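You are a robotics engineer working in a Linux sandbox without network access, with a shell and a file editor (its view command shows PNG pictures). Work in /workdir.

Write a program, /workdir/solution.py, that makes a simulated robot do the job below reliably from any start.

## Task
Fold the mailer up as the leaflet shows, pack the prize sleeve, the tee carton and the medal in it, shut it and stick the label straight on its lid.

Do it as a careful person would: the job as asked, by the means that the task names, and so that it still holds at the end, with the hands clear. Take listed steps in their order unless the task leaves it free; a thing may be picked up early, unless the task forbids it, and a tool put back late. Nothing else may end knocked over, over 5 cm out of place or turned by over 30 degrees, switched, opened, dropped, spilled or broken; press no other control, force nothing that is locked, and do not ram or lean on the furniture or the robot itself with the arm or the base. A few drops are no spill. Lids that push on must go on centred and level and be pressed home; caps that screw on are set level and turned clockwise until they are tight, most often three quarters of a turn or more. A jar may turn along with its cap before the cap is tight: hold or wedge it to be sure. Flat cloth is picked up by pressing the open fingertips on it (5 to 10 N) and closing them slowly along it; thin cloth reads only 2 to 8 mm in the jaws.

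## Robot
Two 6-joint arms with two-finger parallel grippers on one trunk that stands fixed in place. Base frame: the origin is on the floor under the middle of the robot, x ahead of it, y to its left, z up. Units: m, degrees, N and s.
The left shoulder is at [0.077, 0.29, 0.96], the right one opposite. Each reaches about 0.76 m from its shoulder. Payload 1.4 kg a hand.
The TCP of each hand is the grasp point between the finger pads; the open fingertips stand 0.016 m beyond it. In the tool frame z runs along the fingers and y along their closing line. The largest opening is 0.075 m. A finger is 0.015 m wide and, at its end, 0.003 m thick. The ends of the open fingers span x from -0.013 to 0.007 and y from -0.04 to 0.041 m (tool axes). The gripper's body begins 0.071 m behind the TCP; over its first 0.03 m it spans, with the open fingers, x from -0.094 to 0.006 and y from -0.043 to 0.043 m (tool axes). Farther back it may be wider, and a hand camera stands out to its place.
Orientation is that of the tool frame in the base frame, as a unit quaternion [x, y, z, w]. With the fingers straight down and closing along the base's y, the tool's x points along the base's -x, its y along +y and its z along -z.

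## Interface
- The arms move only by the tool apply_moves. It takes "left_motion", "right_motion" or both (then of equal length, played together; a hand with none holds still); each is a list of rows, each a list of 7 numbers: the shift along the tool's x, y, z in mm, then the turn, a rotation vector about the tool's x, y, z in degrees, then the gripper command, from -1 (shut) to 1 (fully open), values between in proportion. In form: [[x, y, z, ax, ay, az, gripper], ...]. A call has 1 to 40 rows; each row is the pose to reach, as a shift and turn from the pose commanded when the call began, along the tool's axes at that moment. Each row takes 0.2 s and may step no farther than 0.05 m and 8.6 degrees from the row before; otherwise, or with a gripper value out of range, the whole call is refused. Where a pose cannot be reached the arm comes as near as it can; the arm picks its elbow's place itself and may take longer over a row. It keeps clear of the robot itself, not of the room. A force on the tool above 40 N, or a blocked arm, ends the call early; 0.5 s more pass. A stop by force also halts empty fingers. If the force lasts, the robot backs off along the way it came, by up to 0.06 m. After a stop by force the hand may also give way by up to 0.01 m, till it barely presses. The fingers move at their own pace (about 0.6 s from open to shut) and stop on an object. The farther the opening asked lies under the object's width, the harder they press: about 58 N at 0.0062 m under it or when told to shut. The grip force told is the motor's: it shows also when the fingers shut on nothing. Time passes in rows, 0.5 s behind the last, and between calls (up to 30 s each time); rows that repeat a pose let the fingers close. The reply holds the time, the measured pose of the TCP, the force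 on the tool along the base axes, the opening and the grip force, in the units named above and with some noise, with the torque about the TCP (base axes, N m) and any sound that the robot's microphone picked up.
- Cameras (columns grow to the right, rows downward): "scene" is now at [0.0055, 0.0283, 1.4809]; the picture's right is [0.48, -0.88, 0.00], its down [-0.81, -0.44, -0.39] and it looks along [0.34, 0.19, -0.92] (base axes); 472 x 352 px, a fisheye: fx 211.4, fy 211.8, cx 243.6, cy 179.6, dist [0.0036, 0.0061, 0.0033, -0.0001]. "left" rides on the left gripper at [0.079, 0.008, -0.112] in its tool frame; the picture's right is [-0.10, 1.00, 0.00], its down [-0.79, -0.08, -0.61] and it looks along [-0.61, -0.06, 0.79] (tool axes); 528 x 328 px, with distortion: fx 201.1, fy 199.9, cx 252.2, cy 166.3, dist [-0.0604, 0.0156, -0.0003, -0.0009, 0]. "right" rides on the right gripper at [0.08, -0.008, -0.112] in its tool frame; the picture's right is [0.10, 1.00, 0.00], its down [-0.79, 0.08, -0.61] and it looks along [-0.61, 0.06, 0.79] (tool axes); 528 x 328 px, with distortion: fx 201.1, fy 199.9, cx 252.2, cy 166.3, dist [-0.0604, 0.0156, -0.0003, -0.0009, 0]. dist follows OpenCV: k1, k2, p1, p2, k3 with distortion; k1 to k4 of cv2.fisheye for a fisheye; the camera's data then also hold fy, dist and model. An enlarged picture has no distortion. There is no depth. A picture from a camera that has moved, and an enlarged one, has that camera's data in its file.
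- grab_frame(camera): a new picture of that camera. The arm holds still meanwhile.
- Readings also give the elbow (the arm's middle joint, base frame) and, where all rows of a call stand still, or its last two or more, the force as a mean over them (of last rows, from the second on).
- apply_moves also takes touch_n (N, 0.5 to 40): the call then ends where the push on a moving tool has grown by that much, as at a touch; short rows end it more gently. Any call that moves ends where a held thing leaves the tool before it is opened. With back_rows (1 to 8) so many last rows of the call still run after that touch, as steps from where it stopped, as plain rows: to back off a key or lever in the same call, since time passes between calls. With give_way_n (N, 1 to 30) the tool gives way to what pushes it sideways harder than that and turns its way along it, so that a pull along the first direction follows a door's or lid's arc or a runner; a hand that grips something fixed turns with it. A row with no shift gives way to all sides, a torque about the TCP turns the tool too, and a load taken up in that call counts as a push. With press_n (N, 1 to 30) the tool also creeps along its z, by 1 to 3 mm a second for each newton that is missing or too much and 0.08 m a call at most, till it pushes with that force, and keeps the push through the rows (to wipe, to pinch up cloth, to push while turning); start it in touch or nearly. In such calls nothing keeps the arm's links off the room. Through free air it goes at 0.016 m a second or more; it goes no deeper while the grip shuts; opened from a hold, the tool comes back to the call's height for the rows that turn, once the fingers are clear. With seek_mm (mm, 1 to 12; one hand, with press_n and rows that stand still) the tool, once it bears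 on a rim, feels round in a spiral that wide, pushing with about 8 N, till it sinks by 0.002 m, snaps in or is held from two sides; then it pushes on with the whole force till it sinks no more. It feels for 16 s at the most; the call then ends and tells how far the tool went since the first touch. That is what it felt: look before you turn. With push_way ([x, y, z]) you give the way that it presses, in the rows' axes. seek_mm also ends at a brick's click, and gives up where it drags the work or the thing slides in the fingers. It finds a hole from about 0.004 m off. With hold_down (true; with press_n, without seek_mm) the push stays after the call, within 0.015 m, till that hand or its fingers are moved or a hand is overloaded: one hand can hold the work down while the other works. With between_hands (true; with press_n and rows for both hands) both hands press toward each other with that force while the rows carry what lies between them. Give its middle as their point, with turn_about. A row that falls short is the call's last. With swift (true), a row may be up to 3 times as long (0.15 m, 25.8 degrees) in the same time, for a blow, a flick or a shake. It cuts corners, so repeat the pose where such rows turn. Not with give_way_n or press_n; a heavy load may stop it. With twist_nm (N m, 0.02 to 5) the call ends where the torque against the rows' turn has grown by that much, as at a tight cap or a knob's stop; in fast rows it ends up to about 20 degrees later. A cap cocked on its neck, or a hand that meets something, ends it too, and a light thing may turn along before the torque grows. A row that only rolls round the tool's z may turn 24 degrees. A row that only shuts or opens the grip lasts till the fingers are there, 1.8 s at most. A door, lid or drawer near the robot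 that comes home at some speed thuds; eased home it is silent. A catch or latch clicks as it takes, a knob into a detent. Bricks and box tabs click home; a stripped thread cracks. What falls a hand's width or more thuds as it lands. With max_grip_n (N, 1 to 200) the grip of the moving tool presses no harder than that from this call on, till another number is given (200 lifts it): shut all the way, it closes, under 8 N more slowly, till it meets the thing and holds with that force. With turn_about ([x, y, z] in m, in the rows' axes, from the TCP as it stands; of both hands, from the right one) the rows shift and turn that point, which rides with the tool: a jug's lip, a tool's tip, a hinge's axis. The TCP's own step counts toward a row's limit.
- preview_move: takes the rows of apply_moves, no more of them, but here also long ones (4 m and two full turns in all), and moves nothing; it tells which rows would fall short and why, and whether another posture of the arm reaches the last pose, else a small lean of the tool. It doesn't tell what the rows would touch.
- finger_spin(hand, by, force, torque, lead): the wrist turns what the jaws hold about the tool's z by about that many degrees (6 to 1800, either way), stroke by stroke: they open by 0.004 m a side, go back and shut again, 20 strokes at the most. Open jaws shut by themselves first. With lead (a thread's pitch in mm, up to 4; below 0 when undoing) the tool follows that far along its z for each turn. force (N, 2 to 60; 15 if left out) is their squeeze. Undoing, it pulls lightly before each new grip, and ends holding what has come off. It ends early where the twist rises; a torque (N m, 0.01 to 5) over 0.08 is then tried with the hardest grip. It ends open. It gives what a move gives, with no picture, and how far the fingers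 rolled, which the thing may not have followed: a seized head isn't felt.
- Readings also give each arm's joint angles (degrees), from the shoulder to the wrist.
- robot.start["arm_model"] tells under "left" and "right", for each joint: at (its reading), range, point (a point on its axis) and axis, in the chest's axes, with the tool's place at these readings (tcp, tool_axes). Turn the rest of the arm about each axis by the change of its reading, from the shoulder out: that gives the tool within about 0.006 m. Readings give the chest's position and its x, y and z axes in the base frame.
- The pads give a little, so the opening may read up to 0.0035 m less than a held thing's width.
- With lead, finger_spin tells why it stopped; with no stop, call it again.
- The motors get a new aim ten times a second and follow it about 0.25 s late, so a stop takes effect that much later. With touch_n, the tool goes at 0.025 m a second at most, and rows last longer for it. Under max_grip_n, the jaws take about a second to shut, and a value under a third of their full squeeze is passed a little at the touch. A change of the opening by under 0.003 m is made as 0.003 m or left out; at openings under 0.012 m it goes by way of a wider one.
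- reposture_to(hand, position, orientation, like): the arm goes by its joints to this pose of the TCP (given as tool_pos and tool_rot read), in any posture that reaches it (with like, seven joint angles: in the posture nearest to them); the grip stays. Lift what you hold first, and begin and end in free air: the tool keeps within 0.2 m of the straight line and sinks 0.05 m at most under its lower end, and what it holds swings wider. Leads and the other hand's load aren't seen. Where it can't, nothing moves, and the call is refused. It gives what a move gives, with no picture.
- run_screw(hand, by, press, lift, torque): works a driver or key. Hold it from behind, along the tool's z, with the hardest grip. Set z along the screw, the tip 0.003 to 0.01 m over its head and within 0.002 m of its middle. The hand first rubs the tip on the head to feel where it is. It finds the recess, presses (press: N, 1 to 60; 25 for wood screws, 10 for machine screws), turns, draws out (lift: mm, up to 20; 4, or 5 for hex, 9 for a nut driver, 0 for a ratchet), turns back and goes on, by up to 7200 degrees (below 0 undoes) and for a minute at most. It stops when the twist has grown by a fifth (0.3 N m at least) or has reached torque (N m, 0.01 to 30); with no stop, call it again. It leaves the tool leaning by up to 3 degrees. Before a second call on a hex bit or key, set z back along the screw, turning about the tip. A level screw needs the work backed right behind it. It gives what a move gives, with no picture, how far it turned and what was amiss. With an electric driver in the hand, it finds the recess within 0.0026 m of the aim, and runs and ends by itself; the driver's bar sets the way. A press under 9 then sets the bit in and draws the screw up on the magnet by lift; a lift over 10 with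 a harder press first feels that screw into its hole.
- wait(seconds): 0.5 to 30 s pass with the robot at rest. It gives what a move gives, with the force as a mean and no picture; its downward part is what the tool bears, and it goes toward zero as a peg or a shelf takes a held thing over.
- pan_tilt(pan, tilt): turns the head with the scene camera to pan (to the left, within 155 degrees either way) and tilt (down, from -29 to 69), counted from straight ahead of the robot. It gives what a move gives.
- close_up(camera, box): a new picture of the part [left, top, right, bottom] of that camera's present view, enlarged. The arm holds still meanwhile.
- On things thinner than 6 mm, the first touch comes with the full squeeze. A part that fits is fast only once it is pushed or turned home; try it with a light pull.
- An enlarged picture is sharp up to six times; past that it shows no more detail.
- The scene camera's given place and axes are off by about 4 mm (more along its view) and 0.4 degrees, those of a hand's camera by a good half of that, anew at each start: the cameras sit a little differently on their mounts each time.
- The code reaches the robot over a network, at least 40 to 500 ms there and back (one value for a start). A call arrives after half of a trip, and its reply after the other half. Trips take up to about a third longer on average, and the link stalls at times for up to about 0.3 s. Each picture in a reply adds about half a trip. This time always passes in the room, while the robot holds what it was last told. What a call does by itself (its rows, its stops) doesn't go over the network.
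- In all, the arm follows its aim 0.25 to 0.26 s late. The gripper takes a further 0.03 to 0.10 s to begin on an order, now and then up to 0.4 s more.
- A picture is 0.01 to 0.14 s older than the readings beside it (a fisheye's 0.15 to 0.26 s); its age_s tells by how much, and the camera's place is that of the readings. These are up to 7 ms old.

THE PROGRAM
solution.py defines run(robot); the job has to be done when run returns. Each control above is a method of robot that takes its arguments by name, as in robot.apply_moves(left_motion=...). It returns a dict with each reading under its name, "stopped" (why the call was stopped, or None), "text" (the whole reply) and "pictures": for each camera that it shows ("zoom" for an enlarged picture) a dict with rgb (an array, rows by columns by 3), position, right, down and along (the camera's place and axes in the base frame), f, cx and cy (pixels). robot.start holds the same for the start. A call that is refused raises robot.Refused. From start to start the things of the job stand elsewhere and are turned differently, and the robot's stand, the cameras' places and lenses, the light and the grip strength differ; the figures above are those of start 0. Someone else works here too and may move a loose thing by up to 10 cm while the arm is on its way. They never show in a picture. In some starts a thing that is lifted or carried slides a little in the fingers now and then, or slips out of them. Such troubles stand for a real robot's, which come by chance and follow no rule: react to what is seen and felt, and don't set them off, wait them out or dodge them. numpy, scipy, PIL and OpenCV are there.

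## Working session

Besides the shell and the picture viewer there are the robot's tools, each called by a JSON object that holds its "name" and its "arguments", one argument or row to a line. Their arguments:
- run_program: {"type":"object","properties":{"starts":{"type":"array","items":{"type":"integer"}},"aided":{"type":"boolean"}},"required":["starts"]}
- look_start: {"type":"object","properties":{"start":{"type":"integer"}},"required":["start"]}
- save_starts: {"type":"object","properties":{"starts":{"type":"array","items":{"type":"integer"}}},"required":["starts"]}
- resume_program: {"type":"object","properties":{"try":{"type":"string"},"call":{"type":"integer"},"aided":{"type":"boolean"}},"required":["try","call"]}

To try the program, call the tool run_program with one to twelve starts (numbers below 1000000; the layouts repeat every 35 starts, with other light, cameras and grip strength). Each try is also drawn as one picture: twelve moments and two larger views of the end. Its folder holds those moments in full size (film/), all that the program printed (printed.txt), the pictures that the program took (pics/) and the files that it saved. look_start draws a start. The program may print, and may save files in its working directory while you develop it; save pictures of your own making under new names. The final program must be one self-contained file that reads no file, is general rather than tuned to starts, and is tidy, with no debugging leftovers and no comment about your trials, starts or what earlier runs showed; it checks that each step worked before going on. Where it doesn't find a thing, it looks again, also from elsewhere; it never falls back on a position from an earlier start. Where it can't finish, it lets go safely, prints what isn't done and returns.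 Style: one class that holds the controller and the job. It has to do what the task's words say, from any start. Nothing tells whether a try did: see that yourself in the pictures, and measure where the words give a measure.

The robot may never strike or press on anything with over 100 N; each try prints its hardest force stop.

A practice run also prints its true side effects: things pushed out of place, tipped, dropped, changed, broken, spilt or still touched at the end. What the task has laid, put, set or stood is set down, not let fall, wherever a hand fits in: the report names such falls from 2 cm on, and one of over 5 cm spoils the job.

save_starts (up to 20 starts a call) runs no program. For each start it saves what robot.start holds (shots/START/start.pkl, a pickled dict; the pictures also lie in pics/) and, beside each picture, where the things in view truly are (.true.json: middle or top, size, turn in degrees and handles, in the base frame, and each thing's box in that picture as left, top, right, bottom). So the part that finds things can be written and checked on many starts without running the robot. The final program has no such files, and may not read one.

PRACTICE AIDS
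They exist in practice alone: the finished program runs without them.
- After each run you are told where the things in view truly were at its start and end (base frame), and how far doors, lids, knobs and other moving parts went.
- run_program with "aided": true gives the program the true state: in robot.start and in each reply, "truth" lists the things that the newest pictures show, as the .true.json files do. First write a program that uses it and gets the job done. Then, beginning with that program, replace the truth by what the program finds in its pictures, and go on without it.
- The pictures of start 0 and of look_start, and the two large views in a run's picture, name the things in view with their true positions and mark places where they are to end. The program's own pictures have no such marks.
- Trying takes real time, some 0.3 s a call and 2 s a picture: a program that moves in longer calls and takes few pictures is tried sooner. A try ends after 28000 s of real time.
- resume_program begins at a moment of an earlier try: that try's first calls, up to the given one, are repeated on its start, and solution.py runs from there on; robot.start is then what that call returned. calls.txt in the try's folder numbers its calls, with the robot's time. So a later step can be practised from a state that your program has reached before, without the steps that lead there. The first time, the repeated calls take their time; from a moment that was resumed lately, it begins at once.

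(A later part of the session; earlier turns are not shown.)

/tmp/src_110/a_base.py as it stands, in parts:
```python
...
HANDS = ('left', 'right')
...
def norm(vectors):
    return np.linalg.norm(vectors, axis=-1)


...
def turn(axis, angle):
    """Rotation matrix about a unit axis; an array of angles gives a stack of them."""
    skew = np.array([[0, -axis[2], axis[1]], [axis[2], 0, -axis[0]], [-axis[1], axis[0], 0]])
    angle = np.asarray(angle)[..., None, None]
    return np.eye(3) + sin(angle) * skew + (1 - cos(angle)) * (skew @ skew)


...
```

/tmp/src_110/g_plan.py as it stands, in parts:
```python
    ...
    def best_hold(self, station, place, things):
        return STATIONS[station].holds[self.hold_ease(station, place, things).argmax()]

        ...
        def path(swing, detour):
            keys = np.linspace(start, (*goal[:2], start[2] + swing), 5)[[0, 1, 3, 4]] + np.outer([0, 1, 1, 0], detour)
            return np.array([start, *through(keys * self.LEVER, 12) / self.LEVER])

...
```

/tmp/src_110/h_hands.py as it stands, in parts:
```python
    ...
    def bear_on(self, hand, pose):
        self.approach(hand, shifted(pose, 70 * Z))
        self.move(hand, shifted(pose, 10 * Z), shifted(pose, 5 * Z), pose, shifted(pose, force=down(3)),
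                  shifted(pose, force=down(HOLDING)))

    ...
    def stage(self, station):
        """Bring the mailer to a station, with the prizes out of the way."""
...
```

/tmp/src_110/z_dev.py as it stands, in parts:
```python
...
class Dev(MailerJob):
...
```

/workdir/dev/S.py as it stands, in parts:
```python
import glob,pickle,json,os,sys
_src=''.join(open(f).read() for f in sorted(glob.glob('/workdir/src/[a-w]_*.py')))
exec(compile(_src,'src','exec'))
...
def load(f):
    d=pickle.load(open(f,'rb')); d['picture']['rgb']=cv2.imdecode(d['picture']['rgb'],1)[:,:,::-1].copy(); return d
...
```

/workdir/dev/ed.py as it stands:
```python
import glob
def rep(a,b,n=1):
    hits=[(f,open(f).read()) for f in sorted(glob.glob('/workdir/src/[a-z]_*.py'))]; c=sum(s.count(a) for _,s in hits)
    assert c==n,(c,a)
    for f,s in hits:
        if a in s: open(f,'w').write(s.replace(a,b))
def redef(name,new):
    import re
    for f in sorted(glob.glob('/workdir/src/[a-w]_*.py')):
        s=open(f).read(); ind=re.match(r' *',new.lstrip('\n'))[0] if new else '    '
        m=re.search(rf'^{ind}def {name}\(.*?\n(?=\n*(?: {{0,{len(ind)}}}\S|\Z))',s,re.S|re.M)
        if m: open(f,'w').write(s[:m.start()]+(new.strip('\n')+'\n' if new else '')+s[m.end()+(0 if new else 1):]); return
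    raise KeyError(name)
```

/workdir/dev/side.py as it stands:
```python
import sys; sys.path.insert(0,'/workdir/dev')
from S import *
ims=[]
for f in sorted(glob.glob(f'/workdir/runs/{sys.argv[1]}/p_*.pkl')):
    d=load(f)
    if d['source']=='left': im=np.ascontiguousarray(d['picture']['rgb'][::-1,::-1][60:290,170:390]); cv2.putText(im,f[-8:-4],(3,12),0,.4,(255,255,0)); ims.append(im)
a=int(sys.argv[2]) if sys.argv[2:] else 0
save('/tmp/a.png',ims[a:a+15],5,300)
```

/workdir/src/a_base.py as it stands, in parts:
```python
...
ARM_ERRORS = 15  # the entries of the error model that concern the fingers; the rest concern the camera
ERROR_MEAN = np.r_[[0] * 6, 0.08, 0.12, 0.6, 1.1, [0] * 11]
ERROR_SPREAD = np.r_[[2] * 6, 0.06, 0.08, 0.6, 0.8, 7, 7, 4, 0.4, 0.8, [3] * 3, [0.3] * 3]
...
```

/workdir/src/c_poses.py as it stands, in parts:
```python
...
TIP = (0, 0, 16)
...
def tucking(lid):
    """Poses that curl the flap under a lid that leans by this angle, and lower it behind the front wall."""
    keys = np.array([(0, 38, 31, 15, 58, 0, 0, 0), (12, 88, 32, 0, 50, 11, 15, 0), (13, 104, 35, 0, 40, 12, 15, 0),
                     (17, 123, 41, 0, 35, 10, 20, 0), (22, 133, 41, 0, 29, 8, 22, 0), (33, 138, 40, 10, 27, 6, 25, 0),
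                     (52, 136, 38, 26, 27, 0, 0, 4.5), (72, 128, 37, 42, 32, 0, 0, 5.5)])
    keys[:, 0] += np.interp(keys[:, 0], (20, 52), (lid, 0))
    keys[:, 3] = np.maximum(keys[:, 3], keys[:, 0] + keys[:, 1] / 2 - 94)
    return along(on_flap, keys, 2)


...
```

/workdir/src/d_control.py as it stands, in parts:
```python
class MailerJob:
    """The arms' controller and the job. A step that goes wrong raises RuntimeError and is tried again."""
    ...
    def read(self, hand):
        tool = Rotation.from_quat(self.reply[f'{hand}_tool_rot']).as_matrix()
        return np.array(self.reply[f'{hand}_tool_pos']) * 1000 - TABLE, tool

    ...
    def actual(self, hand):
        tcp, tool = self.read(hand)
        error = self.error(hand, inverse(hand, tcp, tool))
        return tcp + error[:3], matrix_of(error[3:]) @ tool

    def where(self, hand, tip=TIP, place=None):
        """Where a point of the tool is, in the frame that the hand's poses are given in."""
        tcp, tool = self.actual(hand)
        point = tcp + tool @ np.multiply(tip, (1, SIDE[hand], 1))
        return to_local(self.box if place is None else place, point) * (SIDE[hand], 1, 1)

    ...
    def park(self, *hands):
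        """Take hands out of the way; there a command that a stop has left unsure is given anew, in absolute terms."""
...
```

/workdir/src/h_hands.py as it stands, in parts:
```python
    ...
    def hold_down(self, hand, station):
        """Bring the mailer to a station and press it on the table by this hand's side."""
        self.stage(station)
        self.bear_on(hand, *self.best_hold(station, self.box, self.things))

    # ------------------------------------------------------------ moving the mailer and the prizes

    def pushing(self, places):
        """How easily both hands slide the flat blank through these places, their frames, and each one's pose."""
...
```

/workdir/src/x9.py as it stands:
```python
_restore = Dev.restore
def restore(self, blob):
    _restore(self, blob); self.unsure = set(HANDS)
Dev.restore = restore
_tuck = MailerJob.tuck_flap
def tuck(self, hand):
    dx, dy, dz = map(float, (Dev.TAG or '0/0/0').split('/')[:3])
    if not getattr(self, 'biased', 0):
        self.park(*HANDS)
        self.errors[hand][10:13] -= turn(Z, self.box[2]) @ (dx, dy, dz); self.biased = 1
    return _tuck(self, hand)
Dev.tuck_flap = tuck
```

```bash
cd /workdir; cat runs/121_start157/moves.txt | cut -c1-170 | head -20; dev/mk x=x8.py from=110_157:552::0/-5/-15 stop=17 tries=1
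```

```text
555 close>shut_lid>tuck_flap>approach>travel r tip [ 81.1  44.9 225. ] lag [-1.1  1.3  0.1] w 58.0 F [ 2.  0. -1.]
557 close>shut_lid>tuck_flap>move r tip [ 11.2  57.  191.4] lag [0.9 1.5 1.4] w 57.8 F [2. 1. 0.]
558 close>shut_lid>tuck_flap>move r tip [ 11.8  17.4 136.5] lag [45.4 10.4 74.1] w 37.2 F [2. 0. 3.]
559 close>shut_lid>tuck_flap>move r tip [14.1 -4.1 87. ] lag [16.5  2.1 21.3] w 30.8 F [1. 0. 6.]
560 close>shut_lid>tuck_flap>move r tip [14.2 -5.2 84.7] lag [15.   1.8 18.5] w 30.8 F [ 1. -1.  8.]
561 close>shut_lid>tuck_flap>move r tip [ 14.2  -8.1 102.2] lag [13.8  3.2  6.4] w 63.8 F [-1. -1.  7.]
562 close>shut_lid>move r tip [ 14.8 -11.8 102. ] lag [10.6  1.9  6.2] w 64.2 F [-1.  0.  1.]
563 close>shut_lid>move r tip [14.6 -5.2 96. ] lag [19.9  4.2 12.2] w 64.4 F [ 0.  0. 11.]
564 close>shut_lid>move r tip [ 15.5 -15.2 103. ] lag [6.4 0.4 3.2] w 64.0 F [-1.  1.  2.]
565 close>shut_lid>move l tip [ 432.3 -102.8  220.9] lag [-0.9 -1.3  0.9] w 75.0 F [-0.  0. -0.] r tip [ 15.4 -15.4 102.9] lag [6.2 0.3 3.1] w 64.0 F [-2. -1.  1.]
566 close>shut_lid>move r tip [15.3 -8.8 96.3] lag [16.6  2.8 12.4] w 64.4 F [ 1. -1. 13.]
567 close>shut_lid>move r tip [ 15.2 -18.3 104.2] lag [ 2.6 -0.1  1.5] w 64.0 F [-1. -1.  0.]
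568 close>shut_lid>move l tip [ 432.  -102.5  220.8] lag [-0.6 -1.5  0.8] w 75.0 F [-1. -0.  0.] r tip [ 16.  -18.4 104.4] lag [ 2.7 -0.9  1.6] w 64.0 F [0. 1. 0.]
569 close>shut_lid>move r tip [16.  -7.6 94.1] lag [17.9  2.4 10.3] w 64.6 F [ 0.  0. 12.]
570 close>shut_lid>move r tip [ 15.9 -19.2 103.6] lag [ 1.1 -1.2 -2.2] w 64.0 F [-2.  0.  1.]
571 close>shut_lid>move l tip [ 432.1 -102.3  220.5] lag [-0.4 -1.4  0.5] w 75.0 F [ 0. -0. -0.] r tip [ 15.  -20.7 104.4] lag [-0.4 -0.6 -1.4] w 64.0 F [1. 0. 0.]
572 close>shut_lid>move r tip [16.6 -8.3 93.1] lag [17.5  1.7  9.4] w 64.8 F [ 2. -1. 13.]
573 close>shut_lid>move r tip [ 16.  -22.4 105.4] lag [-2.7 -2.  -3.3] w 64.0 F [-0.  0. -0.]
574 close>shut_lid>move l tip [ 432.3 -102.5  220.5] lag [-0.6 -1.2  0.5] w 75.0 F [-0. -1.  0.] r tip [ 16.6 -22.  105.7] lag [-2.2 -2.6 -3.1] w 64.0 F [ 1. -0.  1.]
575 close>shut_lid>move r tip [17.9 -5.6 90.1] lag [20.2  1.   6.4] w 64.8 F [ 1. -1. 12.]
```

{"name": "resume_program", "arguments": {
  "try": "110_start157",
  "call": 552,
  "aided": true
}}

```text
start 157: the program ran to its end; ended at 1500 s after 19 calls; force stops 0; side effects: pz box lid is still touched; picture: runs/122_start157/film.png
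truly, at the start (base frame, m): mailer middle [0.467, 0.063, 0.741], turned 16.0 degrees; prize sleeve middle [0.584, 0.356, 0.761], turned 58.0 degrees; mailer inside top [0.466, 0.067, 0.743], turned 16.0 degrees; tee carton middle [0.414, 0.441, 0.749], turned -123.0 degrees; medal middle [0.408, -0.268, 0.749], turned 116.0 degrees; label middle [0.508, -0.14, 0.804], turned -90.0 degrees; mailer left lid wing middle [0.335, 0.184, 0.741], turned to 0.0 degrees (shut 90.0, open 0.0); mailer left back ear middle [0.349, 0.107, 0.741], turned to 0.0 degrees (shut 90.0, open 0.0); mailer lid middle [0.424, 0.21, 0.741], turned to -0.0 degrees (shut 90.0, open 0.0); mailer left wall top middle [0.329, 0.022, 0.741], turned to -0.0 degrees (shut 90.0, open 0.0); mailer left inner wall middle [0.299, 0.014, 0.741], turned to -0.0 degrees (shut 90.0, open 0.0); mailer left outer wall middle [0.36, 0.031, 0.741], turned to -0.0 degrees (shut 90.0, open 0.0); mailer tuck flap middle [0.404, 0.279, 0.741], turned to -0.0 degrees (shut 90.0, open 0.0); mailer back wall middle [0.445, 0.137, 0.741], turned to -0.0 degrees (shut 90.0, open 0.0); mailer left front ear middle [0.391, -0.039, 0.741], turned to -0.0 degrees (shut 90.0, open 0.0); mailer right lid wing middle [0.513, 0.236, 0.741], turned to 0.0 degrees (shut 90.0, open 0.0)
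truly, at the end (base frame, m): mailer middle [0.411, 0.041, 0.741], turned -79.0 degrees; prize sleeve middle [0.406, 0.077, 0.764], turned 11.0 degrees; mailer inside top [0.415, 0.041, 0.743], turned -79.0 degrees; tee carton middle [0.425, 0.017, 0.752], turned -169.0 degrees; medal middle [0.415, 0.021, 0.77], turned -169.0 degrees; label middle [0.508, -0.14, 0.804], turned -90.0 degrees; mailer tuck flap middle [0.384, 0.035, 0.808], turned to 143.9 degrees (shut 90.0, open 0.0); mailer lid middle [0.414, 0.041, 0.813], turned to 70.6 degrees (shut 90.0, open 0.0); mailer right lid wing middle [0.421, -0.031, 0.794], turned to 88.4 degrees (shut 90.0, open 0.0); mailer front wall middle [0.363, 0.031, 0.77], turned to 89.5 degrees (shut 90.0, open 0.0); mailer right wall top middle [0.427, -0.038, 0.798], turned to 94.0 degrees (shut 90.0, open 0.0); mailer right inner wall middle [0.426, -0.034, 0.77], turned to 85.3 degrees (shut 90.0, open 0.0); mailer right front ear middle [0.399, -0.043, 0.769], turned to 89.4 degrees (shut 90.0, open 0.0); mailer right outer wall middle [0.427, -0.041, 0.77], turned to 89.5 degrees (shut 90.0, open 0.0); mailer back wall middle [0.459, 0.05, 0.77], turned to 91.3 degrees (shut 90.0, open 0.0); mailer left lid wing middle [0.393, 0.111, 0.794], turned to 88.4 degrees (shut 90.0, open 0.0)
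truly, parts that move: mailer left lid wing turns from 90 (shut) to 0 (open) degrees: 0 at the start, 0 to 88.4 on the way, 88.4 at the end; mailer left back ear turns from 90 (shut) to 0 (open) degrees: 0 at the start, 0 to 0 on the way, 0 at the end; mailer lid turns from 90 (shut) to 0 (open) degrees: -0 at the start, -0 to 70.6 on the way, 70.6 at the end; mailer left wall top turns from 90 (shut) to 0 (open) degrees: -0 at the start, -0 to 94.8 on the way, 94.8 at the end; mailer left inner wall turns from 90 (shut) to 0 (open) degrees: -0 at the start, -0 to 84.4 on the way, 84.4 at the end; mailer left outer wall turns from 90 (shut) to 0 (open) degrees: -0 at the start, -0 to 89.5 on the way, 89.5 at the end; mailer tuck flap turns from 90 (shut) to 0 (open) degrees: -0 at the start, -0 to 150.4 on the way, 143.9 at the end; mailer back wall turns from 90 (shut) to 0 (open) degrees: -0 at the start, -0 to 91.4 on the way, 91.3 at the end
```

```bash
cd /workdir; grep "L=" runs/122_start157/log.txt | cut -c1-200; python3 dev/side.py 122_start157
```

```text
[561 1484s] L=22 T=128 w=34/34 box [0. 0.] front on flap [17.2 26.9  0.8] hind on lid [ 17.2 -29.2 -10.5] lag [-0.8  6.6  5.7] push [ 0.   0.1 -3.7]
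[563 1487s] L=23 T=146 w=28/28 box [-0.4 -2. ] front on flap [17.  34.3  3.8] hind on lid [ 17.  -39.  -10.3] lag [-1.  15.6  5.1] push [ 0.   0.3 -4.3]
[565 1490s] L=25 T=150 w=27/27 box [-0.6 -2.9] front on flap [17.4 40.9  3.8] hind on lid [ 17.6 -40.9 -10.2] lag [-0.6 22.7  9.1] push [ 0.   0.8 -4.5]
[567 1493s] L=35 T=150 w=27/27 box [-0.6 -2.9] front on flap [17.4 41.3  4.7] hind on lid [ 17.8 -42.3 -10.7] lag [-0.6 22.7 12. ] push [ 0.   0.4 -4.4]
[569 1496s] L=57 T=149 w=27/29 box [-0.3 -6.1] front on flap [17.6 37.   7.3] hind on lid [ 17.8 -46.2 -12.3] lag [-0.4 17.7 10.1] push [ 0.   0.  -4.9]
[571 1499s] L=71 T=144 w=33/32 box [-0.7 -8. ] front on flap [18.6 38.1  7.6] hind on lid [ 18.5 -50.1 -13.3] lag [ 0.6 17.1 10.5] push [ 0.   0.  -5.5]
```

View /tmp/a.png

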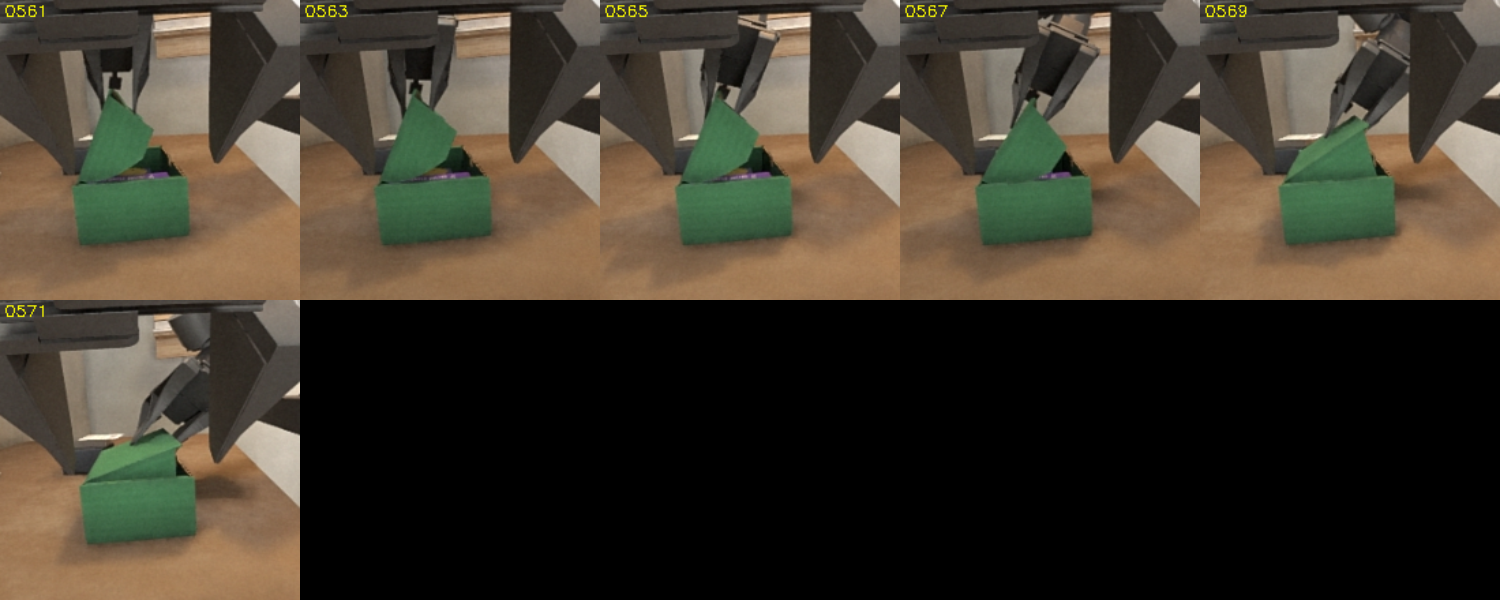

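```bash
cd /workdir; cat dev/S.py | head -30; cat > /tmp/t.py <<'E'
import sys,glob,pickle; sys.path.insert(0,'dev')
src=''.join(open(f).read() for f in sorted(glob.glob('src/[a-w]_*.py'))); exec(src)
np.set_printoptions(precision=1,suppress=True,linewidth=200)
rows=[]
for d in sorted(glob.glob('runs/10[5-9]_*')+glob.glob('runs/110_*')):
    out={'left':[], 'right':[]}; last={}
    for f in sorted(glob.glob(d+'/p_0[0-2]*.pkl')):
        p=pickle.load(open(f,'rb')); s=p['state']
        for h in HANDS:
            if s['aim'][h][4][2]<-11 and s['aim'][h][0][2]<30:
                j=MailerJob.__new__(MailerJob); j.__dict__.update(s); j.reply=p['reply']
                tcp,tool=j.actual(h)
                if h in last and norm(last[h]-s['aim'][h][0])<0.01: continue
                last[h]=s['aim'][h][0]
                z=(tcp+tool@TIP)[2]; rows.append((d,h,z,tool[2,0],abs(tool[2,1]),s['errors'][h][17],s['errors'][h][15])); out[h].append(z)
pickle.dump(rows,open('/tmp/holds.pkl','wb'))
A=np.array([r[2:] for r in rows]); print(len(A), A.mean(0), A.std(0))
X_=np.c_[np.ones(len(A)),np.maximum(A[:,1],0),np.maximum(-A[:,1],0),A[:,2]]
c=np.linalg.lstsq(X_,A[:,0],rcond=None)[0]; print(c,(A[:,0]-X_@c).std()); r=A[:,0]-X_@c
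import itertools
for d,g in itertools.groupby(range(len(rows)),lambda i:rows[i][0]):
    g=list(g); print(d[5:].replace('start',''),*(rows[i][1][0]+f'{r[i]:.1f}' for i in g),end=' | ')
E
python3 /tmp/t.py
```

```text
import glob,pickle,json,os,sys
_src=''.join(open(f).read() for f in sorted(glob.glob('/workdir/src/[a-w]_*.py')))
exec(compile(_src,'src','exec'))
np.set_printoptions(precision=1,suppress=True,linewidth=200)
def load(f):
    d=pickle.load(open(f,'rb')); d['picture']['rgb']=cv2.imdecode(d['picture']['rgb'],1)[:,:,::-1].copy(); return d
def job(d):
    j=MailerJob.__new__(MailerJob); j.__dict__.update(d['state']); j.reply=d['reply']; return j
def save(name,imgs,cols=4,size=300):
    imgs=[cv2.resize(np.uint8(np.clip(i if i.ndim==3 else np.dstack([i*255]*3),0,255)),(size,size),interpolation=cv2.INTER_AREA if len(i)>size else cv2.INTER_LINEAR) for i in imgs]
    while len(imgs)%cols: imgs.append(imgs[0]*0)
    cv2.imwrite(name,np.vstack([np.hstack(imgs[i:i+cols]) for i in range(0,len(imgs),cols)])[:,:,::-1])
import zlib,base64
def restore(run,ck=None,p=None):
    fs=sorted(glob.glob(f'/workdir/runs/{run}/ck_*.b64'))
    f=fs[1] if ck is None else [f for f in fs if int(f[-8:-4])<=ck][-1]
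    s=pickle.loads(zlib.decompress(base64.b64decode(open(f).read()))); s['leaflet']=View(*s['leaflet'][0]),np.float64(s['leaflet'][1])
    j=MailerJob.__new__(MailerJob); j.__dict__.update(s)
    if p:
        d=pickle.load(open(f'/workdir/runs/{run}/p_{p:04d}.pkl','rb')); j.__dict__.update(d['state']); j.reply=d['reply']
    return j
188 [ 2.9 -0.5  0.1  0.  -0.4] [1.8 0.1 0.1 2.5 2. ]
[ 8.3  0.  -9.2 -7.2] 1.5541615615026922
105_103 r0.1 r-0.4 r-0.0 l1.3 | 105_105 r1.7 r-0.3 r0.1 l0.1 | 105_108 r0.2 r-1.3 r-0.3 l0.4 | 105_115 r1.6 r1.2 r0.4 l-0.1 | 105_116 r0.8 r1.7 r0.1 l1.5 | 105_131 r0.4 r-1.3 r-1.3 l-0.0 | 105_133 r0.9 r0.6 r0.0 l0.5 | 105_87 r-2.2 r-2.4 r-1.5 l0.9 | 106_108 r-0.5 r-1.0 r0.4 l1.4 | 106_140 r0.5 r-0.3 r0.4 l1.0 | 106_141 r-2.6 r-3.1 r-1.4 l0.5 | 106_142 r-2.0 r-2.4 r-0.9 l2.3 | 106_144 r2.4 r2.5 r1.8 l0.9 | 106_145 r0.7 r-0.3 r0.4 l1.3 | 106_146 r0.0 r-0.4 r-0.6 l-0.0 | 106_87 r-2.0 r-2.8 r-1.2 l0.8 | 107_147 r-0.0 r-0.7 r0.1 l1.0 | 107_148 r-2.2 r-1.8 r-1.2 l0.9 | 107_149 r-0.4 r-0.7 r-0.2 l0.4 | 107_150 r2.1 r1.8 r0.4 l-0.9 | 107_151 r3.0 r3.2 r1.2 l1.0 | 107_152 r0.6 r0.6 r0.9 l1.2 | 107_153 r0.1 r-2.2 r-1.4 l1.2 | 107_154 r-0.9 r-1.0 r-0.3 l2.6 | 108_155 r-4.6 r-3.9 r-1.5 l0.4 | 108_156 r-1.3 r-2.4 r-2.7 l3.1 | 108_158 r0.7 r0.7 r0.7 l-1.5 | 108_159 r0.9 r-0.1 r0.2 l0.8 | 108_160 r1.0 r1.5 r0.3 l0.7 | 108_161 r0.5 r0.2 r1.1 l0.1 | 108_162 r1.8 r1.1 r1.4 l0.5 | 108_163 r0.3 r-0.1 r-0.6 l0.4 | 109_164 r2.8 r2.4 r2.1 l-2.5 | 109_165 r-2.2 r-2.7 r-1.5 l2.0 | 109_166 r-0.7 r-1.8 r-1.9 l-0.0 | 109_167 r1.7 r1.9 r1.8 l1.0 | 109_168 r2.1 r1.3 r0.7 l0.3 | 109_169 r-2.5 r-2.7 r-1.7 l1.8 | 109_171 r1.8 r-0.6 r0.6 l1.6 | 110_143 r1.0 r-0.7 r0.3 l1.4 | 110_157 r-4.6 r-5.9 r-3.4 l0.9 | 110_166 r-1.0 r-0.9 r-2.0 l-0.3 | 110_170 r-2.5 r-2.5 r-0.4 l0.6 | 110_171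 r1.8 r-0.9 r0.3 l1.3 | 110_172 r-0.2 r0.1 r0.7 l1.3 | 110_173 r-0.2 r-1.1 r-0.5 l0.6 | 110_174 r1.9 r1.8 r1.2 l0.0 | 
```

```bash
cd /workdir; python3 - <<'E'
exec(open('dev/ed.py').read())
rep("""(12, 88, 32, 0, 50, 11, 15, 0), (13, 104, 35, 0, 40, 12, 15, 0),
                     (17, 123, 41, 0, 35, 10, 20, 0), (22, 133, 41, 0, 29, 8, 22, 0), (33, 138, 40, 10, 27, 6, 25, 0),
                     (52, 136, 38, 26, 27, 0, 0, 4.5), (72, 128, 37, 42, 32, 0, 0, 5.5)])""", """(12, 88, 32, 0, 50, 11, 15, 0), (14, 102, 34, 0, 39, 12, 15, 0),
                     (18, 120, 36, 0, 32, 11, 19, 0), (22, 130, 35, 2, 27, 9, 22, 0), (33, 136, 35, 13, 25, 6, 25, 0),
                     (52, 135, 35, 29, 26, 0, 0, 4.5), (72, 128, 36, 42, 32, 0, 0, 5.5)])""")
rep("""        self.stage(station)
        self.bear_on(hand, *self.best_hold(station, self.box, self.things))
""", """        self.stage(station)
        hold, = self.best_hold(station, self.box, self.things)
        self.bear_on(hand, hold)
        if hold.at[2] == 0:  # on the flat card, the touch shows what is left of the arm's error in height
            self.errors[hand][HEIGHT_ERROR] += 0.4 * np.clip(3 - self.where(hand)[2], -6, 6)
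""")
rep("ERROR_MEAN = np.r_[", "HEIGHT_ERROR = 12  # the entry for the height of the arm's base\nERROR_MEAN = np.r_[")
E
dev/mk x=x9.py from=110_157:552::0/-5/-15 stop=17 tries=1
```

```text
(no output)
```

{"name": "resume_program", "arguments": {
  "try": "110_start157",
  "call": 552
}}

```text
start 157: the program ran to its end; ended at 1524 s after 22 calls; force stops 0; side effects: none; picture: runs/123_start157/film.png
truly, at the start (base frame, m): mailer middle [0.467, 0.063, 0.741], turned 16.0 degrees; prize sleeve middle [0.584, 0.356, 0.761], turned 58.0 degrees; mailer inside top [0.466, 0.067, 0.743], turned 16.0 degrees; tee carton middle [0.414, 0.441, 0.749], turned -123.0 degrees; medal middle [0.408, -0.268, 0.749], turned 116.0 degrees; label middle [0.508, -0.14, 0.804], turned -90.0 degrees; mailer left lid wing middle [0.335, 0.184, 0.741], turned to 0.0 degrees (shut 90.0, open 0.0); mailer left back ear middle [0.349, 0.107, 0.741], turned to 0.0 degrees (shut 90.0, open 0.0); mailer lid middle [0.424, 0.21, 0.741], turned to -0.0 degrees (shut 90.0, open 0.0); mailer left wall top middle [0.329, 0.022, 0.741], turned to -0.0 degrees (shut 90.0, open 0.0); mailer left inner wall middle [0.299, 0.014, 0.741], turned to -0.0 degrees (shut 90.0, open 0.0); mailer left outer wall middle [0.36, 0.031, 0.741], turned to -0.0 degrees (shut 90.0, open 0.0); mailer tuck flap middle [0.404, 0.279, 0.741], turned to -0.0 degrees (shut 90.0, open 0.0); mailer back wall middle [0.445, 0.137, 0.741], turned to -0.0 degrees (shut 90.0, open 0.0); mailer left front ear middle [0.391, -0.039, 0.741], turned to -0.0 degrees (shut 90.0, open 0.0); mailer right lid wing middle [0.513, 0.236, 0.741], turned to 0.0 degrees (shut 90.0, open 0.0)
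truly, at the end (base frame, m): mailer middle [0.406, 0.037, 0.741], turned -82.0 degrees; label middle [0.508, -0.14, 0.804], turned -90.0 degrees; mailer left wall top middle [0.395, 0.117, 0.798], turned to 94.8 degrees (shut 90.0, open 0.0); mailer left front ear middle [0.367, 0.113, 0.769], turned to 89.4 degrees (shut 90.0, open 0.0); mailer left outer wall middle [0.394, 0.12, 0.77], turned to 89.5 degrees (shut 90.0, open 0.0); mailer left inner wall middle [0.395, 0.113, 0.77], turned to 84.5 degrees (shut 90.0, open 0.0); mailer left lid wing middle [0.397, 0.109, 0.776], turned to 88.9 degrees (shut 90.0, open 0.0)
truly, parts that move: mailer left lid wing turns from 90 (shut) to 0 (open) degrees: 0 at the start, 0 to 88.9 on the way, 88.9 at the end; mailer left back ear turns from 90 (shut) to 0 (open) degrees: 0 at the start, 0 to 0 on the way, 0 at the end; mailer lid turns from 90 (shut) to 0 (open) degrees: -0 at the start, -0 to 91.5 on the way, 91.4 at the end; mailer left wall top turns from 90 (shut) to 0 (open) degrees: -0 at the start, -0 to 94.8 on the way, 94.8 at the end; mailer left inner wall turns from 90 (shut) to 0 (open) degrees: -0 at the start, -0 to 84.5 on the way, 84.5 at the end; mailer left outer wall turns from 90 (shut) to 0 (open) degrees: -0 at the start, -0 to 89.5 on the way, 89.5 at the end; mailer tuck flap turns from 90 (shut) to 0 (open) degrees: -0 at the start, -0 to 146.9 on the way, 88.2 at the end; mailer back wall turns from 90 (shut) to 0 (open) degrees: -0 at the start, -0 to 91.3 on the way, 91.3 at the end
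halt at 16
```

```bash
cd /workdir; dev/mk x=x9.py from=110_157:552::0/-4/-1 stop=17 tries=2
```

```text
(no output)
```

{"name": "resume_program", "arguments": {
  "try": "110_start157",
  "call": 552
}}

```text
start 157: the program ran to its end; ended at 1524 s after 22 calls; force stops 0; side effects: none; picture: runs/124_start157/film.png
truly, at the start (base frame, m): mailer middle [0.467, 0.063, 0.741], turned 16.0 degrees; prize sleeve middle [0.584, 0.356, 0.761], turned 58.0 degrees; mailer inside top [0.466, 0.067, 0.743], turned 16.0 degrees; tee carton middle [0.414, 0.441, 0.749], turned -123.0 degrees; medal middle [0.408, -0.268, 0.749], turned 116.0 degrees; label middle [0.508, -0.14, 0.804], turned -90.0 degrees; mailer left lid wing middle [0.335, 0.184, 0.741], turned to 0.0 degrees (shut 90.0, open 0.0); mailer left back ear middle [0.349, 0.107, 0.741], turned to 0.0 degrees (shut 90.0, open 0.0); mailer lid middle [0.424, 0.21, 0.741], turned to -0.0 degrees (shut 90.0, open 0.0); mailer left wall top middle [0.329, 0.022, 0.741], turned to -0.0 degrees (shut 90.0, open 0.0); mailer left inner wall middle [0.299, 0.014, 0.741], turned to -0.0 degrees (shut 90.0, open 0.0); mailer left outer wall middle [0.36, 0.031, 0.741], turned to -0.0 degrees (shut 90.0, open 0.0); mailer tuck flap middle [0.404, 0.279, 0.741], turned to -0.0 degrees (shut 90.0, open 0.0); mailer back wall middle [0.445, 0.137, 0.741], turned to -0.0 degrees (shut 90.0, open 0.0); mailer left front ear middle [0.391, -0.039, 0.741], turned to -0.0 degrees (shut 90.0, open 0.0); mailer right lid wing middle [0.513, 0.236, 0.741], turned to 0.0 degrees (shut 90.0, open 0.0)
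truly, at the end (base frame, m): mailer middle [0.416, 0.041, 0.741], turned -79.0 degrees; label middle [0.508, -0.14, 0.804], turned -90.0 degrees; mailer left wall top middle [0.4, 0.119, 0.798], turned to 94.8 degrees (shut 90.0, open 0.0); mailer left front ear middle [0.373, 0.114, 0.769], turned to 89.4 degrees (shut 90.0, open 0.0); mailer left outer wall middle [0.4, 0.123, 0.77], turned to 89.5 degrees (shut 90.0, open 0.0); mailer left inner wall middle [0.401, 0.116, 0.77], turned to 84.5 degrees (shut 90.0, open 0.0); mailer left lid wing middle [0.403, 0.112, 0.776], turned to 88.9 degrees (shut 90.0, open 0.0)
truly, parts that move: mailer left lid wing turns from 90 (shut) to 0 (open) degrees: 0 at the start, 0 to 88.9 on the way, 88.9 at the end; mailer left back ear turns from 90 (shut) to 0 (open) degrees: 0 at the start, 0 to 0 on the way, 0 at the end; mailer lid turns from 90 (shut) to 0 (open) degrees: -0 at the start, -0 to 91.5 on the way, 91.5 at the end; mailer left wall top turns from 90 (shut) to 0 (open) degrees: -0 at the start, -0 to 94.8 on the way, 94.8 at the end; mailer left inner wall turns from 90 (shut) to 0 (open) degrees: -0 at the start, -0 to 84.5 on the way, 84.5 at the end; mailer left outer wall turns from 90 (shut) to 0 (open) degrees: -0 at the start, -0 to 89.5 on the way, 89.5 at the end; mailer tuck flap turns from 90 (shut) to 0 (open) degrees: -0 at the start, -0 to 128.8 on the way, 88.1 at the end; mailer back wall turns from 90 (shut) to 0 (open) degrees: -0 at the start, -0 to 91.3 on the way, 91.3 at the end
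halt at 16
```

```bash
cd /workdir; cut -c1-220 runs/121_start157/log.txt | tail -8; ls runs/121_start157/p_*; cat > src/x9.py <<'E'
_restore = Dev.restore
def restore(self, blob):
    _restore(self, blob); self.unsure = set(HANDS)
Dev.restore = restore
_tuck = MailerJob.tuck_flap
def tuck(self, hand):
    k = self.biased = getattr(self, 'biased', -1) + 1
    v = np.reshape(list(map(float, Dev.TAG.split('/'))), (-1, 3))
    if k < len(v):
        self.park(*HANDS)
        self.errors[hand][10:13] -= turn(Z, self.box[2]) @ (v[k] - (v[k - 1] if k else 0))
    return _tuck(self, hand)
Dev.tuck_flap = tuck
E
dev/mk x=x9.py from=110_157:552::0/-8/8/0/0/-5 stop=17 tries=3
```

```text
[567 1505s]   ! close>shut_lid>move stopped in row 5 (right hand): the held thing left the tool; the commanded pose is now the measured one
[570 1511s]   ! close>shut_lid>move stopped in row 5 (right hand): the held thing left the tool; the commanded pose is now the measured one
[573 1516s]   ! close>shut_lid>move stopped in row 5 (right hand): the held thing left the tool; the commanded pose is now the measured one
[576 1522s]   ! close>shut_lid>release>draw_off stopped in row 7 (right hand): the held thing left the tool; the commanded pose is now the measured one
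[580 1530s] watch [401.   36.4 -78.5] m0.45  F=90 B=90 L=31 T=90 Lo=87 Ro=90 Lt=81 Rt=76 Li=94 Ri=101 Lfe=86 Rfe=86 Lbe=81 Rbe=78 Lw=85 Rw=83
[589 1540s] watch [401.   36.4 -78.5] m0.39  F=90 B=90 L=38 T=50 Lo=87 Ro=90 Lt=81 Rt=76 Li=94 Ri=101 Lfe=86 Rfe=86 Lbe=81 Rbe=78 Lw=85 Rw=83
[589 1540s] FAILED shutting the lid : the mailer was not recognised / None ['watch_lid', 'watch', 'watch']
[589 1540s] END real 132 cpu 2
runs/121_start157/p_0556.pkl
runs/121_start157/p_0580.pkl
runs/121_start157/p_0582.pkl
runs/121_start157/p_0585.pkl
runs/121_start157/p_0586.pkl
runs/121_start157/p_0587.pkl
runs/121_start157/p_0588.pkl
runs/121_start157/p_0589.pkl
```

{"name": "resume_program", "arguments": {
  "try": "110_start157",
  "call": 552,
  "aided": true
}}

```text
start 157: the program ran to its end; ended at 1606 s after 58 calls; force stops 0; side effects: none; picture: runs/125_start157/film.png
truly, at the start (base frame, m): mailer middle [0.467, 0.063, 0.741], turned 16.0 degrees; prize sleeve middle [0.584, 0.356, 0.761], turned 58.0 degrees; mailer inside top [0.466, 0.067, 0.743], turned 16.0 degrees; tee carton middle [0.414, 0.441, 0.749], turned -123.0 degrees; medal middle [0.408, -0.268, 0.749], turned 116.0 degrees; label middle [0.508, -0.14, 0.804], turned -90.0 degrees; mailer left lid wing middle [0.335, 0.184, 0.741], turned to 0.0 degrees (shut 90.0, open 0.0); mailer left back ear middle [0.349, 0.107, 0.741], turned to 0.0 degrees (shut 90.0, open 0.0); mailer lid middle [0.424, 0.21, 0.741], turned to -0.0 degrees (shut 90.0, open 0.0); mailer left wall top middle [0.329, 0.022, 0.741], turned to -0.0 degrees (shut 90.0, open 0.0); mailer left inner wall middle [0.299, 0.014, 0.741], turned to -0.0 degrees (shut 90.0, open 0.0); mailer left outer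 wall middle [0.36, 0.031, 0.741], turned to -0.0 degrees (shut 90.0, open 0.0); mailer tuck flap middle [0.404, 0.279, 0.741], turned to -0.0 degrees (shut 90.0, open 0.0); mailer back wall middle [0.445, 0.137, 0.741], turned to -0.0 degrees (shut 90.0, open 0.0); mailer left front ear middle [0.391, -0.039, 0.741], turned to -0.0 degrees (shut 90.0, open 0.0); mailer right lid wing middle [0.513, 0.236, 0.741], turned to 0.0 degrees (shut 90.0, open 0.0)
truly, at the end (base frame, m): mailer middle [0.409, 0.037, 0.741], turned -79.0 degrees; prize sleeve middle [0.404, 0.075, 0.764], turned 11.0 degrees; mailer inside top [0.413, 0.037, 0.743], turned -79.0 degrees; tee carton middle [0.423, 0.014, 0.752], turned -169.0 degrees; medal middle [0.413, 0.02, 0.77], turned -169.0 degrees; label middle [0.508, -0.14, 0.804], turned -90.0 degrees; mailer left lid wing middle [0.416, 0.112, 0.841], turned to 87.1 degrees (shut 90.0, open 0.0); mailer left wall top middle [0.394, 0.116, 0.798], turned to 94.6 degrees (shut 90.0, open 0.0); mailer left front ear middle [0.367, 0.11, 0.769], turned to 89.4 degrees (shut 90.0, open 0.0); mailer left outer wall middle [0.394, 0.119, 0.77], turned to 89.5 degrees (shut 90.0, open 0.0); mailer left inner wall middle [0.395, 0.112, 0.77], turned to 84.6 degrees (shut 90.0, open 0.0)
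truly, parts that move: mailer left lid wing turns from 90 (shut) to 0 (open) degrees: 0 at the start, 0 to 103 on the way, 87.1 at the end; mailer left back ear turns from 90 (shut) to 0 (open) degrees: 0 at the start, 0 to 0 on the way, 0 at the end; mailer lid turns from 90 (shut) to 0 (open) degrees: -0 at the start, -9.3 to 88.4 on the way, 11.5 at the end; mailer left wall top turns from 90 (shut) to 0 (open) degrees: -0 at the start, -0 to 94.8 on the way, 94.6 at the end; mailer left inner wall turns from 90 (shut) to 0 (open) degrees: -0 at the start, -0 to 84.7 on the way, 84.6 at the end; mailer left outer wall turns from 90 (shut) to 0 (open) degrees: -0 at the start, -0 to 89.9 on the way, 89.5 at the end; mailer tuck flap turns from 90 (shut) to 0 (open) degrees: -0 at the start, -40.4 to 53 on the way, -5.4 at the end; mailer back wall turns from 90 (shut) to 0 (open) degrees: -0 at the start, -0 to 91.4 on the way, 89.4 at the end
retry 575 shutting the lid : the lid stands ajar
retry 601 shutting the lid : the mailer was not recognised
retry 610 shutting the lid : the mailer was not recognised
halt at 16
```

```bash
cd /workdir; grep -v "left the tool" runs/125_start157/log.txt | cut -c1-240; cut -c1-150 runs/125_start157/moves.txt | grep "reopen" | head -20
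```

```text
[552 1458s] == STEP 16 shutting the lid
[570 1515s] watch [405.1  42.  -79.6] m0.82 err [-3.9  5.  -0.6] tilt 0 F=90 B=90 L=90 T=90(-5) Lo=87 Ro=89 Lt=80(95) Rt=76 Li=93(84) Ri=101 Lfe=86(89) Rfe=86 Lbe=82 Rbe=82 Lw=87 Rw=86
[575 1525s] watch [405.4  42.1 -79.6] m0.88 err [-3.6  5.1 -0.6] tilt 0 F=90 B=91 L=57 T=50(-5) Lo=88 Ro=89 Lt=80(95) Rt=76 Li=93(84) Ri=101 Lfe=86(89) Rfe=85 Lbe=82 Rbe=80 Lw=88 Rw=88
[575 1525s] FAILED shutting the lid : the lid stands ajar / None []
[575 1525s] == STEP 16 shutting the lid
[587 1566s] watch [435.9  45.4 -79.6] m0.46 err [26.9  8.4 -0.6] tilt 0 F=88 B=89 T=39 Lo=86(90) Ro=92 Lt=80(95) Rt=76 Li=93(85) Ri=101 Lfe=86(89) Rfe=85 Lbe=82 Rbe=81 Lw=86 Rw=90
[593 1578s] watch [405.7  41.2 -79.5] m0.79 err [-3.3  4.2 -0.5] tilt 0 F=90 B=89 T=33 Lo=87(90) Ro=90 Lt=80(95) Rt=76 Li=93(85) Ri=101 Lfe=86(89) Rfe=85 Lbe=82 Rbe=78 Lw=86 Rw=89
[601 1587s] watch [405.7  41.2 -79.5] m0.28 err [-3.3  4.2 -0.5] tilt 0 F=90 B=89 L=30 T=50 Lo=87(90) Ro=90 Lt=80(95) Rt=76 Li=93(85) Ri=101 Lfe=86(89) Rfe=85 Lbe=82 Rbe=78 Lw=86 Rw=89
[601 1587s] FAILED shutting the lid : the mailer was not recognised / the mailer was moved ['watch_lid', 'watch', 'watch']
[601 1587s] == STEP 16 shutting the lid
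[610 1602s] watch [405.7  41.2 -79.5] m0.28 err [-3.3  4.2 -0.5] tilt 0 F=90 B=89 L=30 T=50 Lo=87(90) Ro=90 Lt=80(95) Rt=76 Li=93(85) Ri=101 Lfe=86(89) Rfe=85 Lbe=82 Rbe=78 Lw=86 Rw=89
[610 1602s] FAILED shutting the lid : the mailer was not recognised / the mailer was moved ['watch', 'watch']
[610 1602s] END real 171 cpu 5
576 close>shut_lid>reopen>bear_on>approach>travel l tip [ 80.9 -15.4 129. ] lag [-0.6  1.8 -0.9] w 0.0 F [-0.  1.  1.]
578 close>shut_lid>reopen>bear_on>move l tip [ 80.2 -13.6  58.7] lag [ 1.1  1.2 -1.2] w 0.0 F [ 0. -0. 14.]
579 close>shut_lid>reopen>approach>travel l tip [ 80.2 -13.6  58.6] lag [ 1.   1.3 -1.3] w 0.0 F [ 0.  0. 14.] r tip [107.6 -74.2  93.5] lag [-0.9  2.
581 close>shut_lid>reopen>move l tip [ 80.2 -13.6  58.6] lag [ 1.   1.3 -1.3] w 0.0 F [-1.  0. 12.] r tip [ 39.   83.4 165.3] lag [-4.   0.2 -0.8] w 0
582 close>shut_lid>reopen>wait l tip [ 80.2 -13.6  58.6] lag [ 1.   1.3 -1.3] w 0.0 F [ 1.  0. 13.]
583 close>shut_lid>reopen>move l tip [ 80.1 -13.6  58.6] lag [ 1.   1.2 -1.3] w 0.0 F [ 0. -0. 13.] r tip [110.3  -2.6 162.3] lag [-0.2 -0.4 -0.8] w 0
584 close>shut_lid>reopen>park>travel l tip [ 80.1 -13.6  58.7] lag [ 1.   1.2 -1.2] w 0.0 F [ 0.  1. 12.] r tip [ 452.9 -267.3  220. ] lag [-0.6 -1.7
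585 close>shut_lid>reopen>release>draw_off l tip [ 78.3 -15.6 129.8] lag [-0.4 -0.7 -0.2] w 0.0 F [-0.  1. -2.]
586 close>shut_lid>reopen>release>park>travel l tip [ 432.3 -101.7  219.3] lag [ 2.2 -1.  -0.7] w 74.9 F [ 0. -1. -2.]
589 close>shut_lid>reopen>fold_flap>stage>take>approach>travel l tip [ 83.7 -44.2 112.8] lag [-1.8  3.2 -1.9] w 28.3 F [ 0.  1. -0.]
602 close>shut_lid>reopen>bear_on>approach>travel l tip [ 81.  -12.4 129.4] lag [ 2.1  2.4 -0.6] w 0.0 F [ 0.  0. -0.]
```

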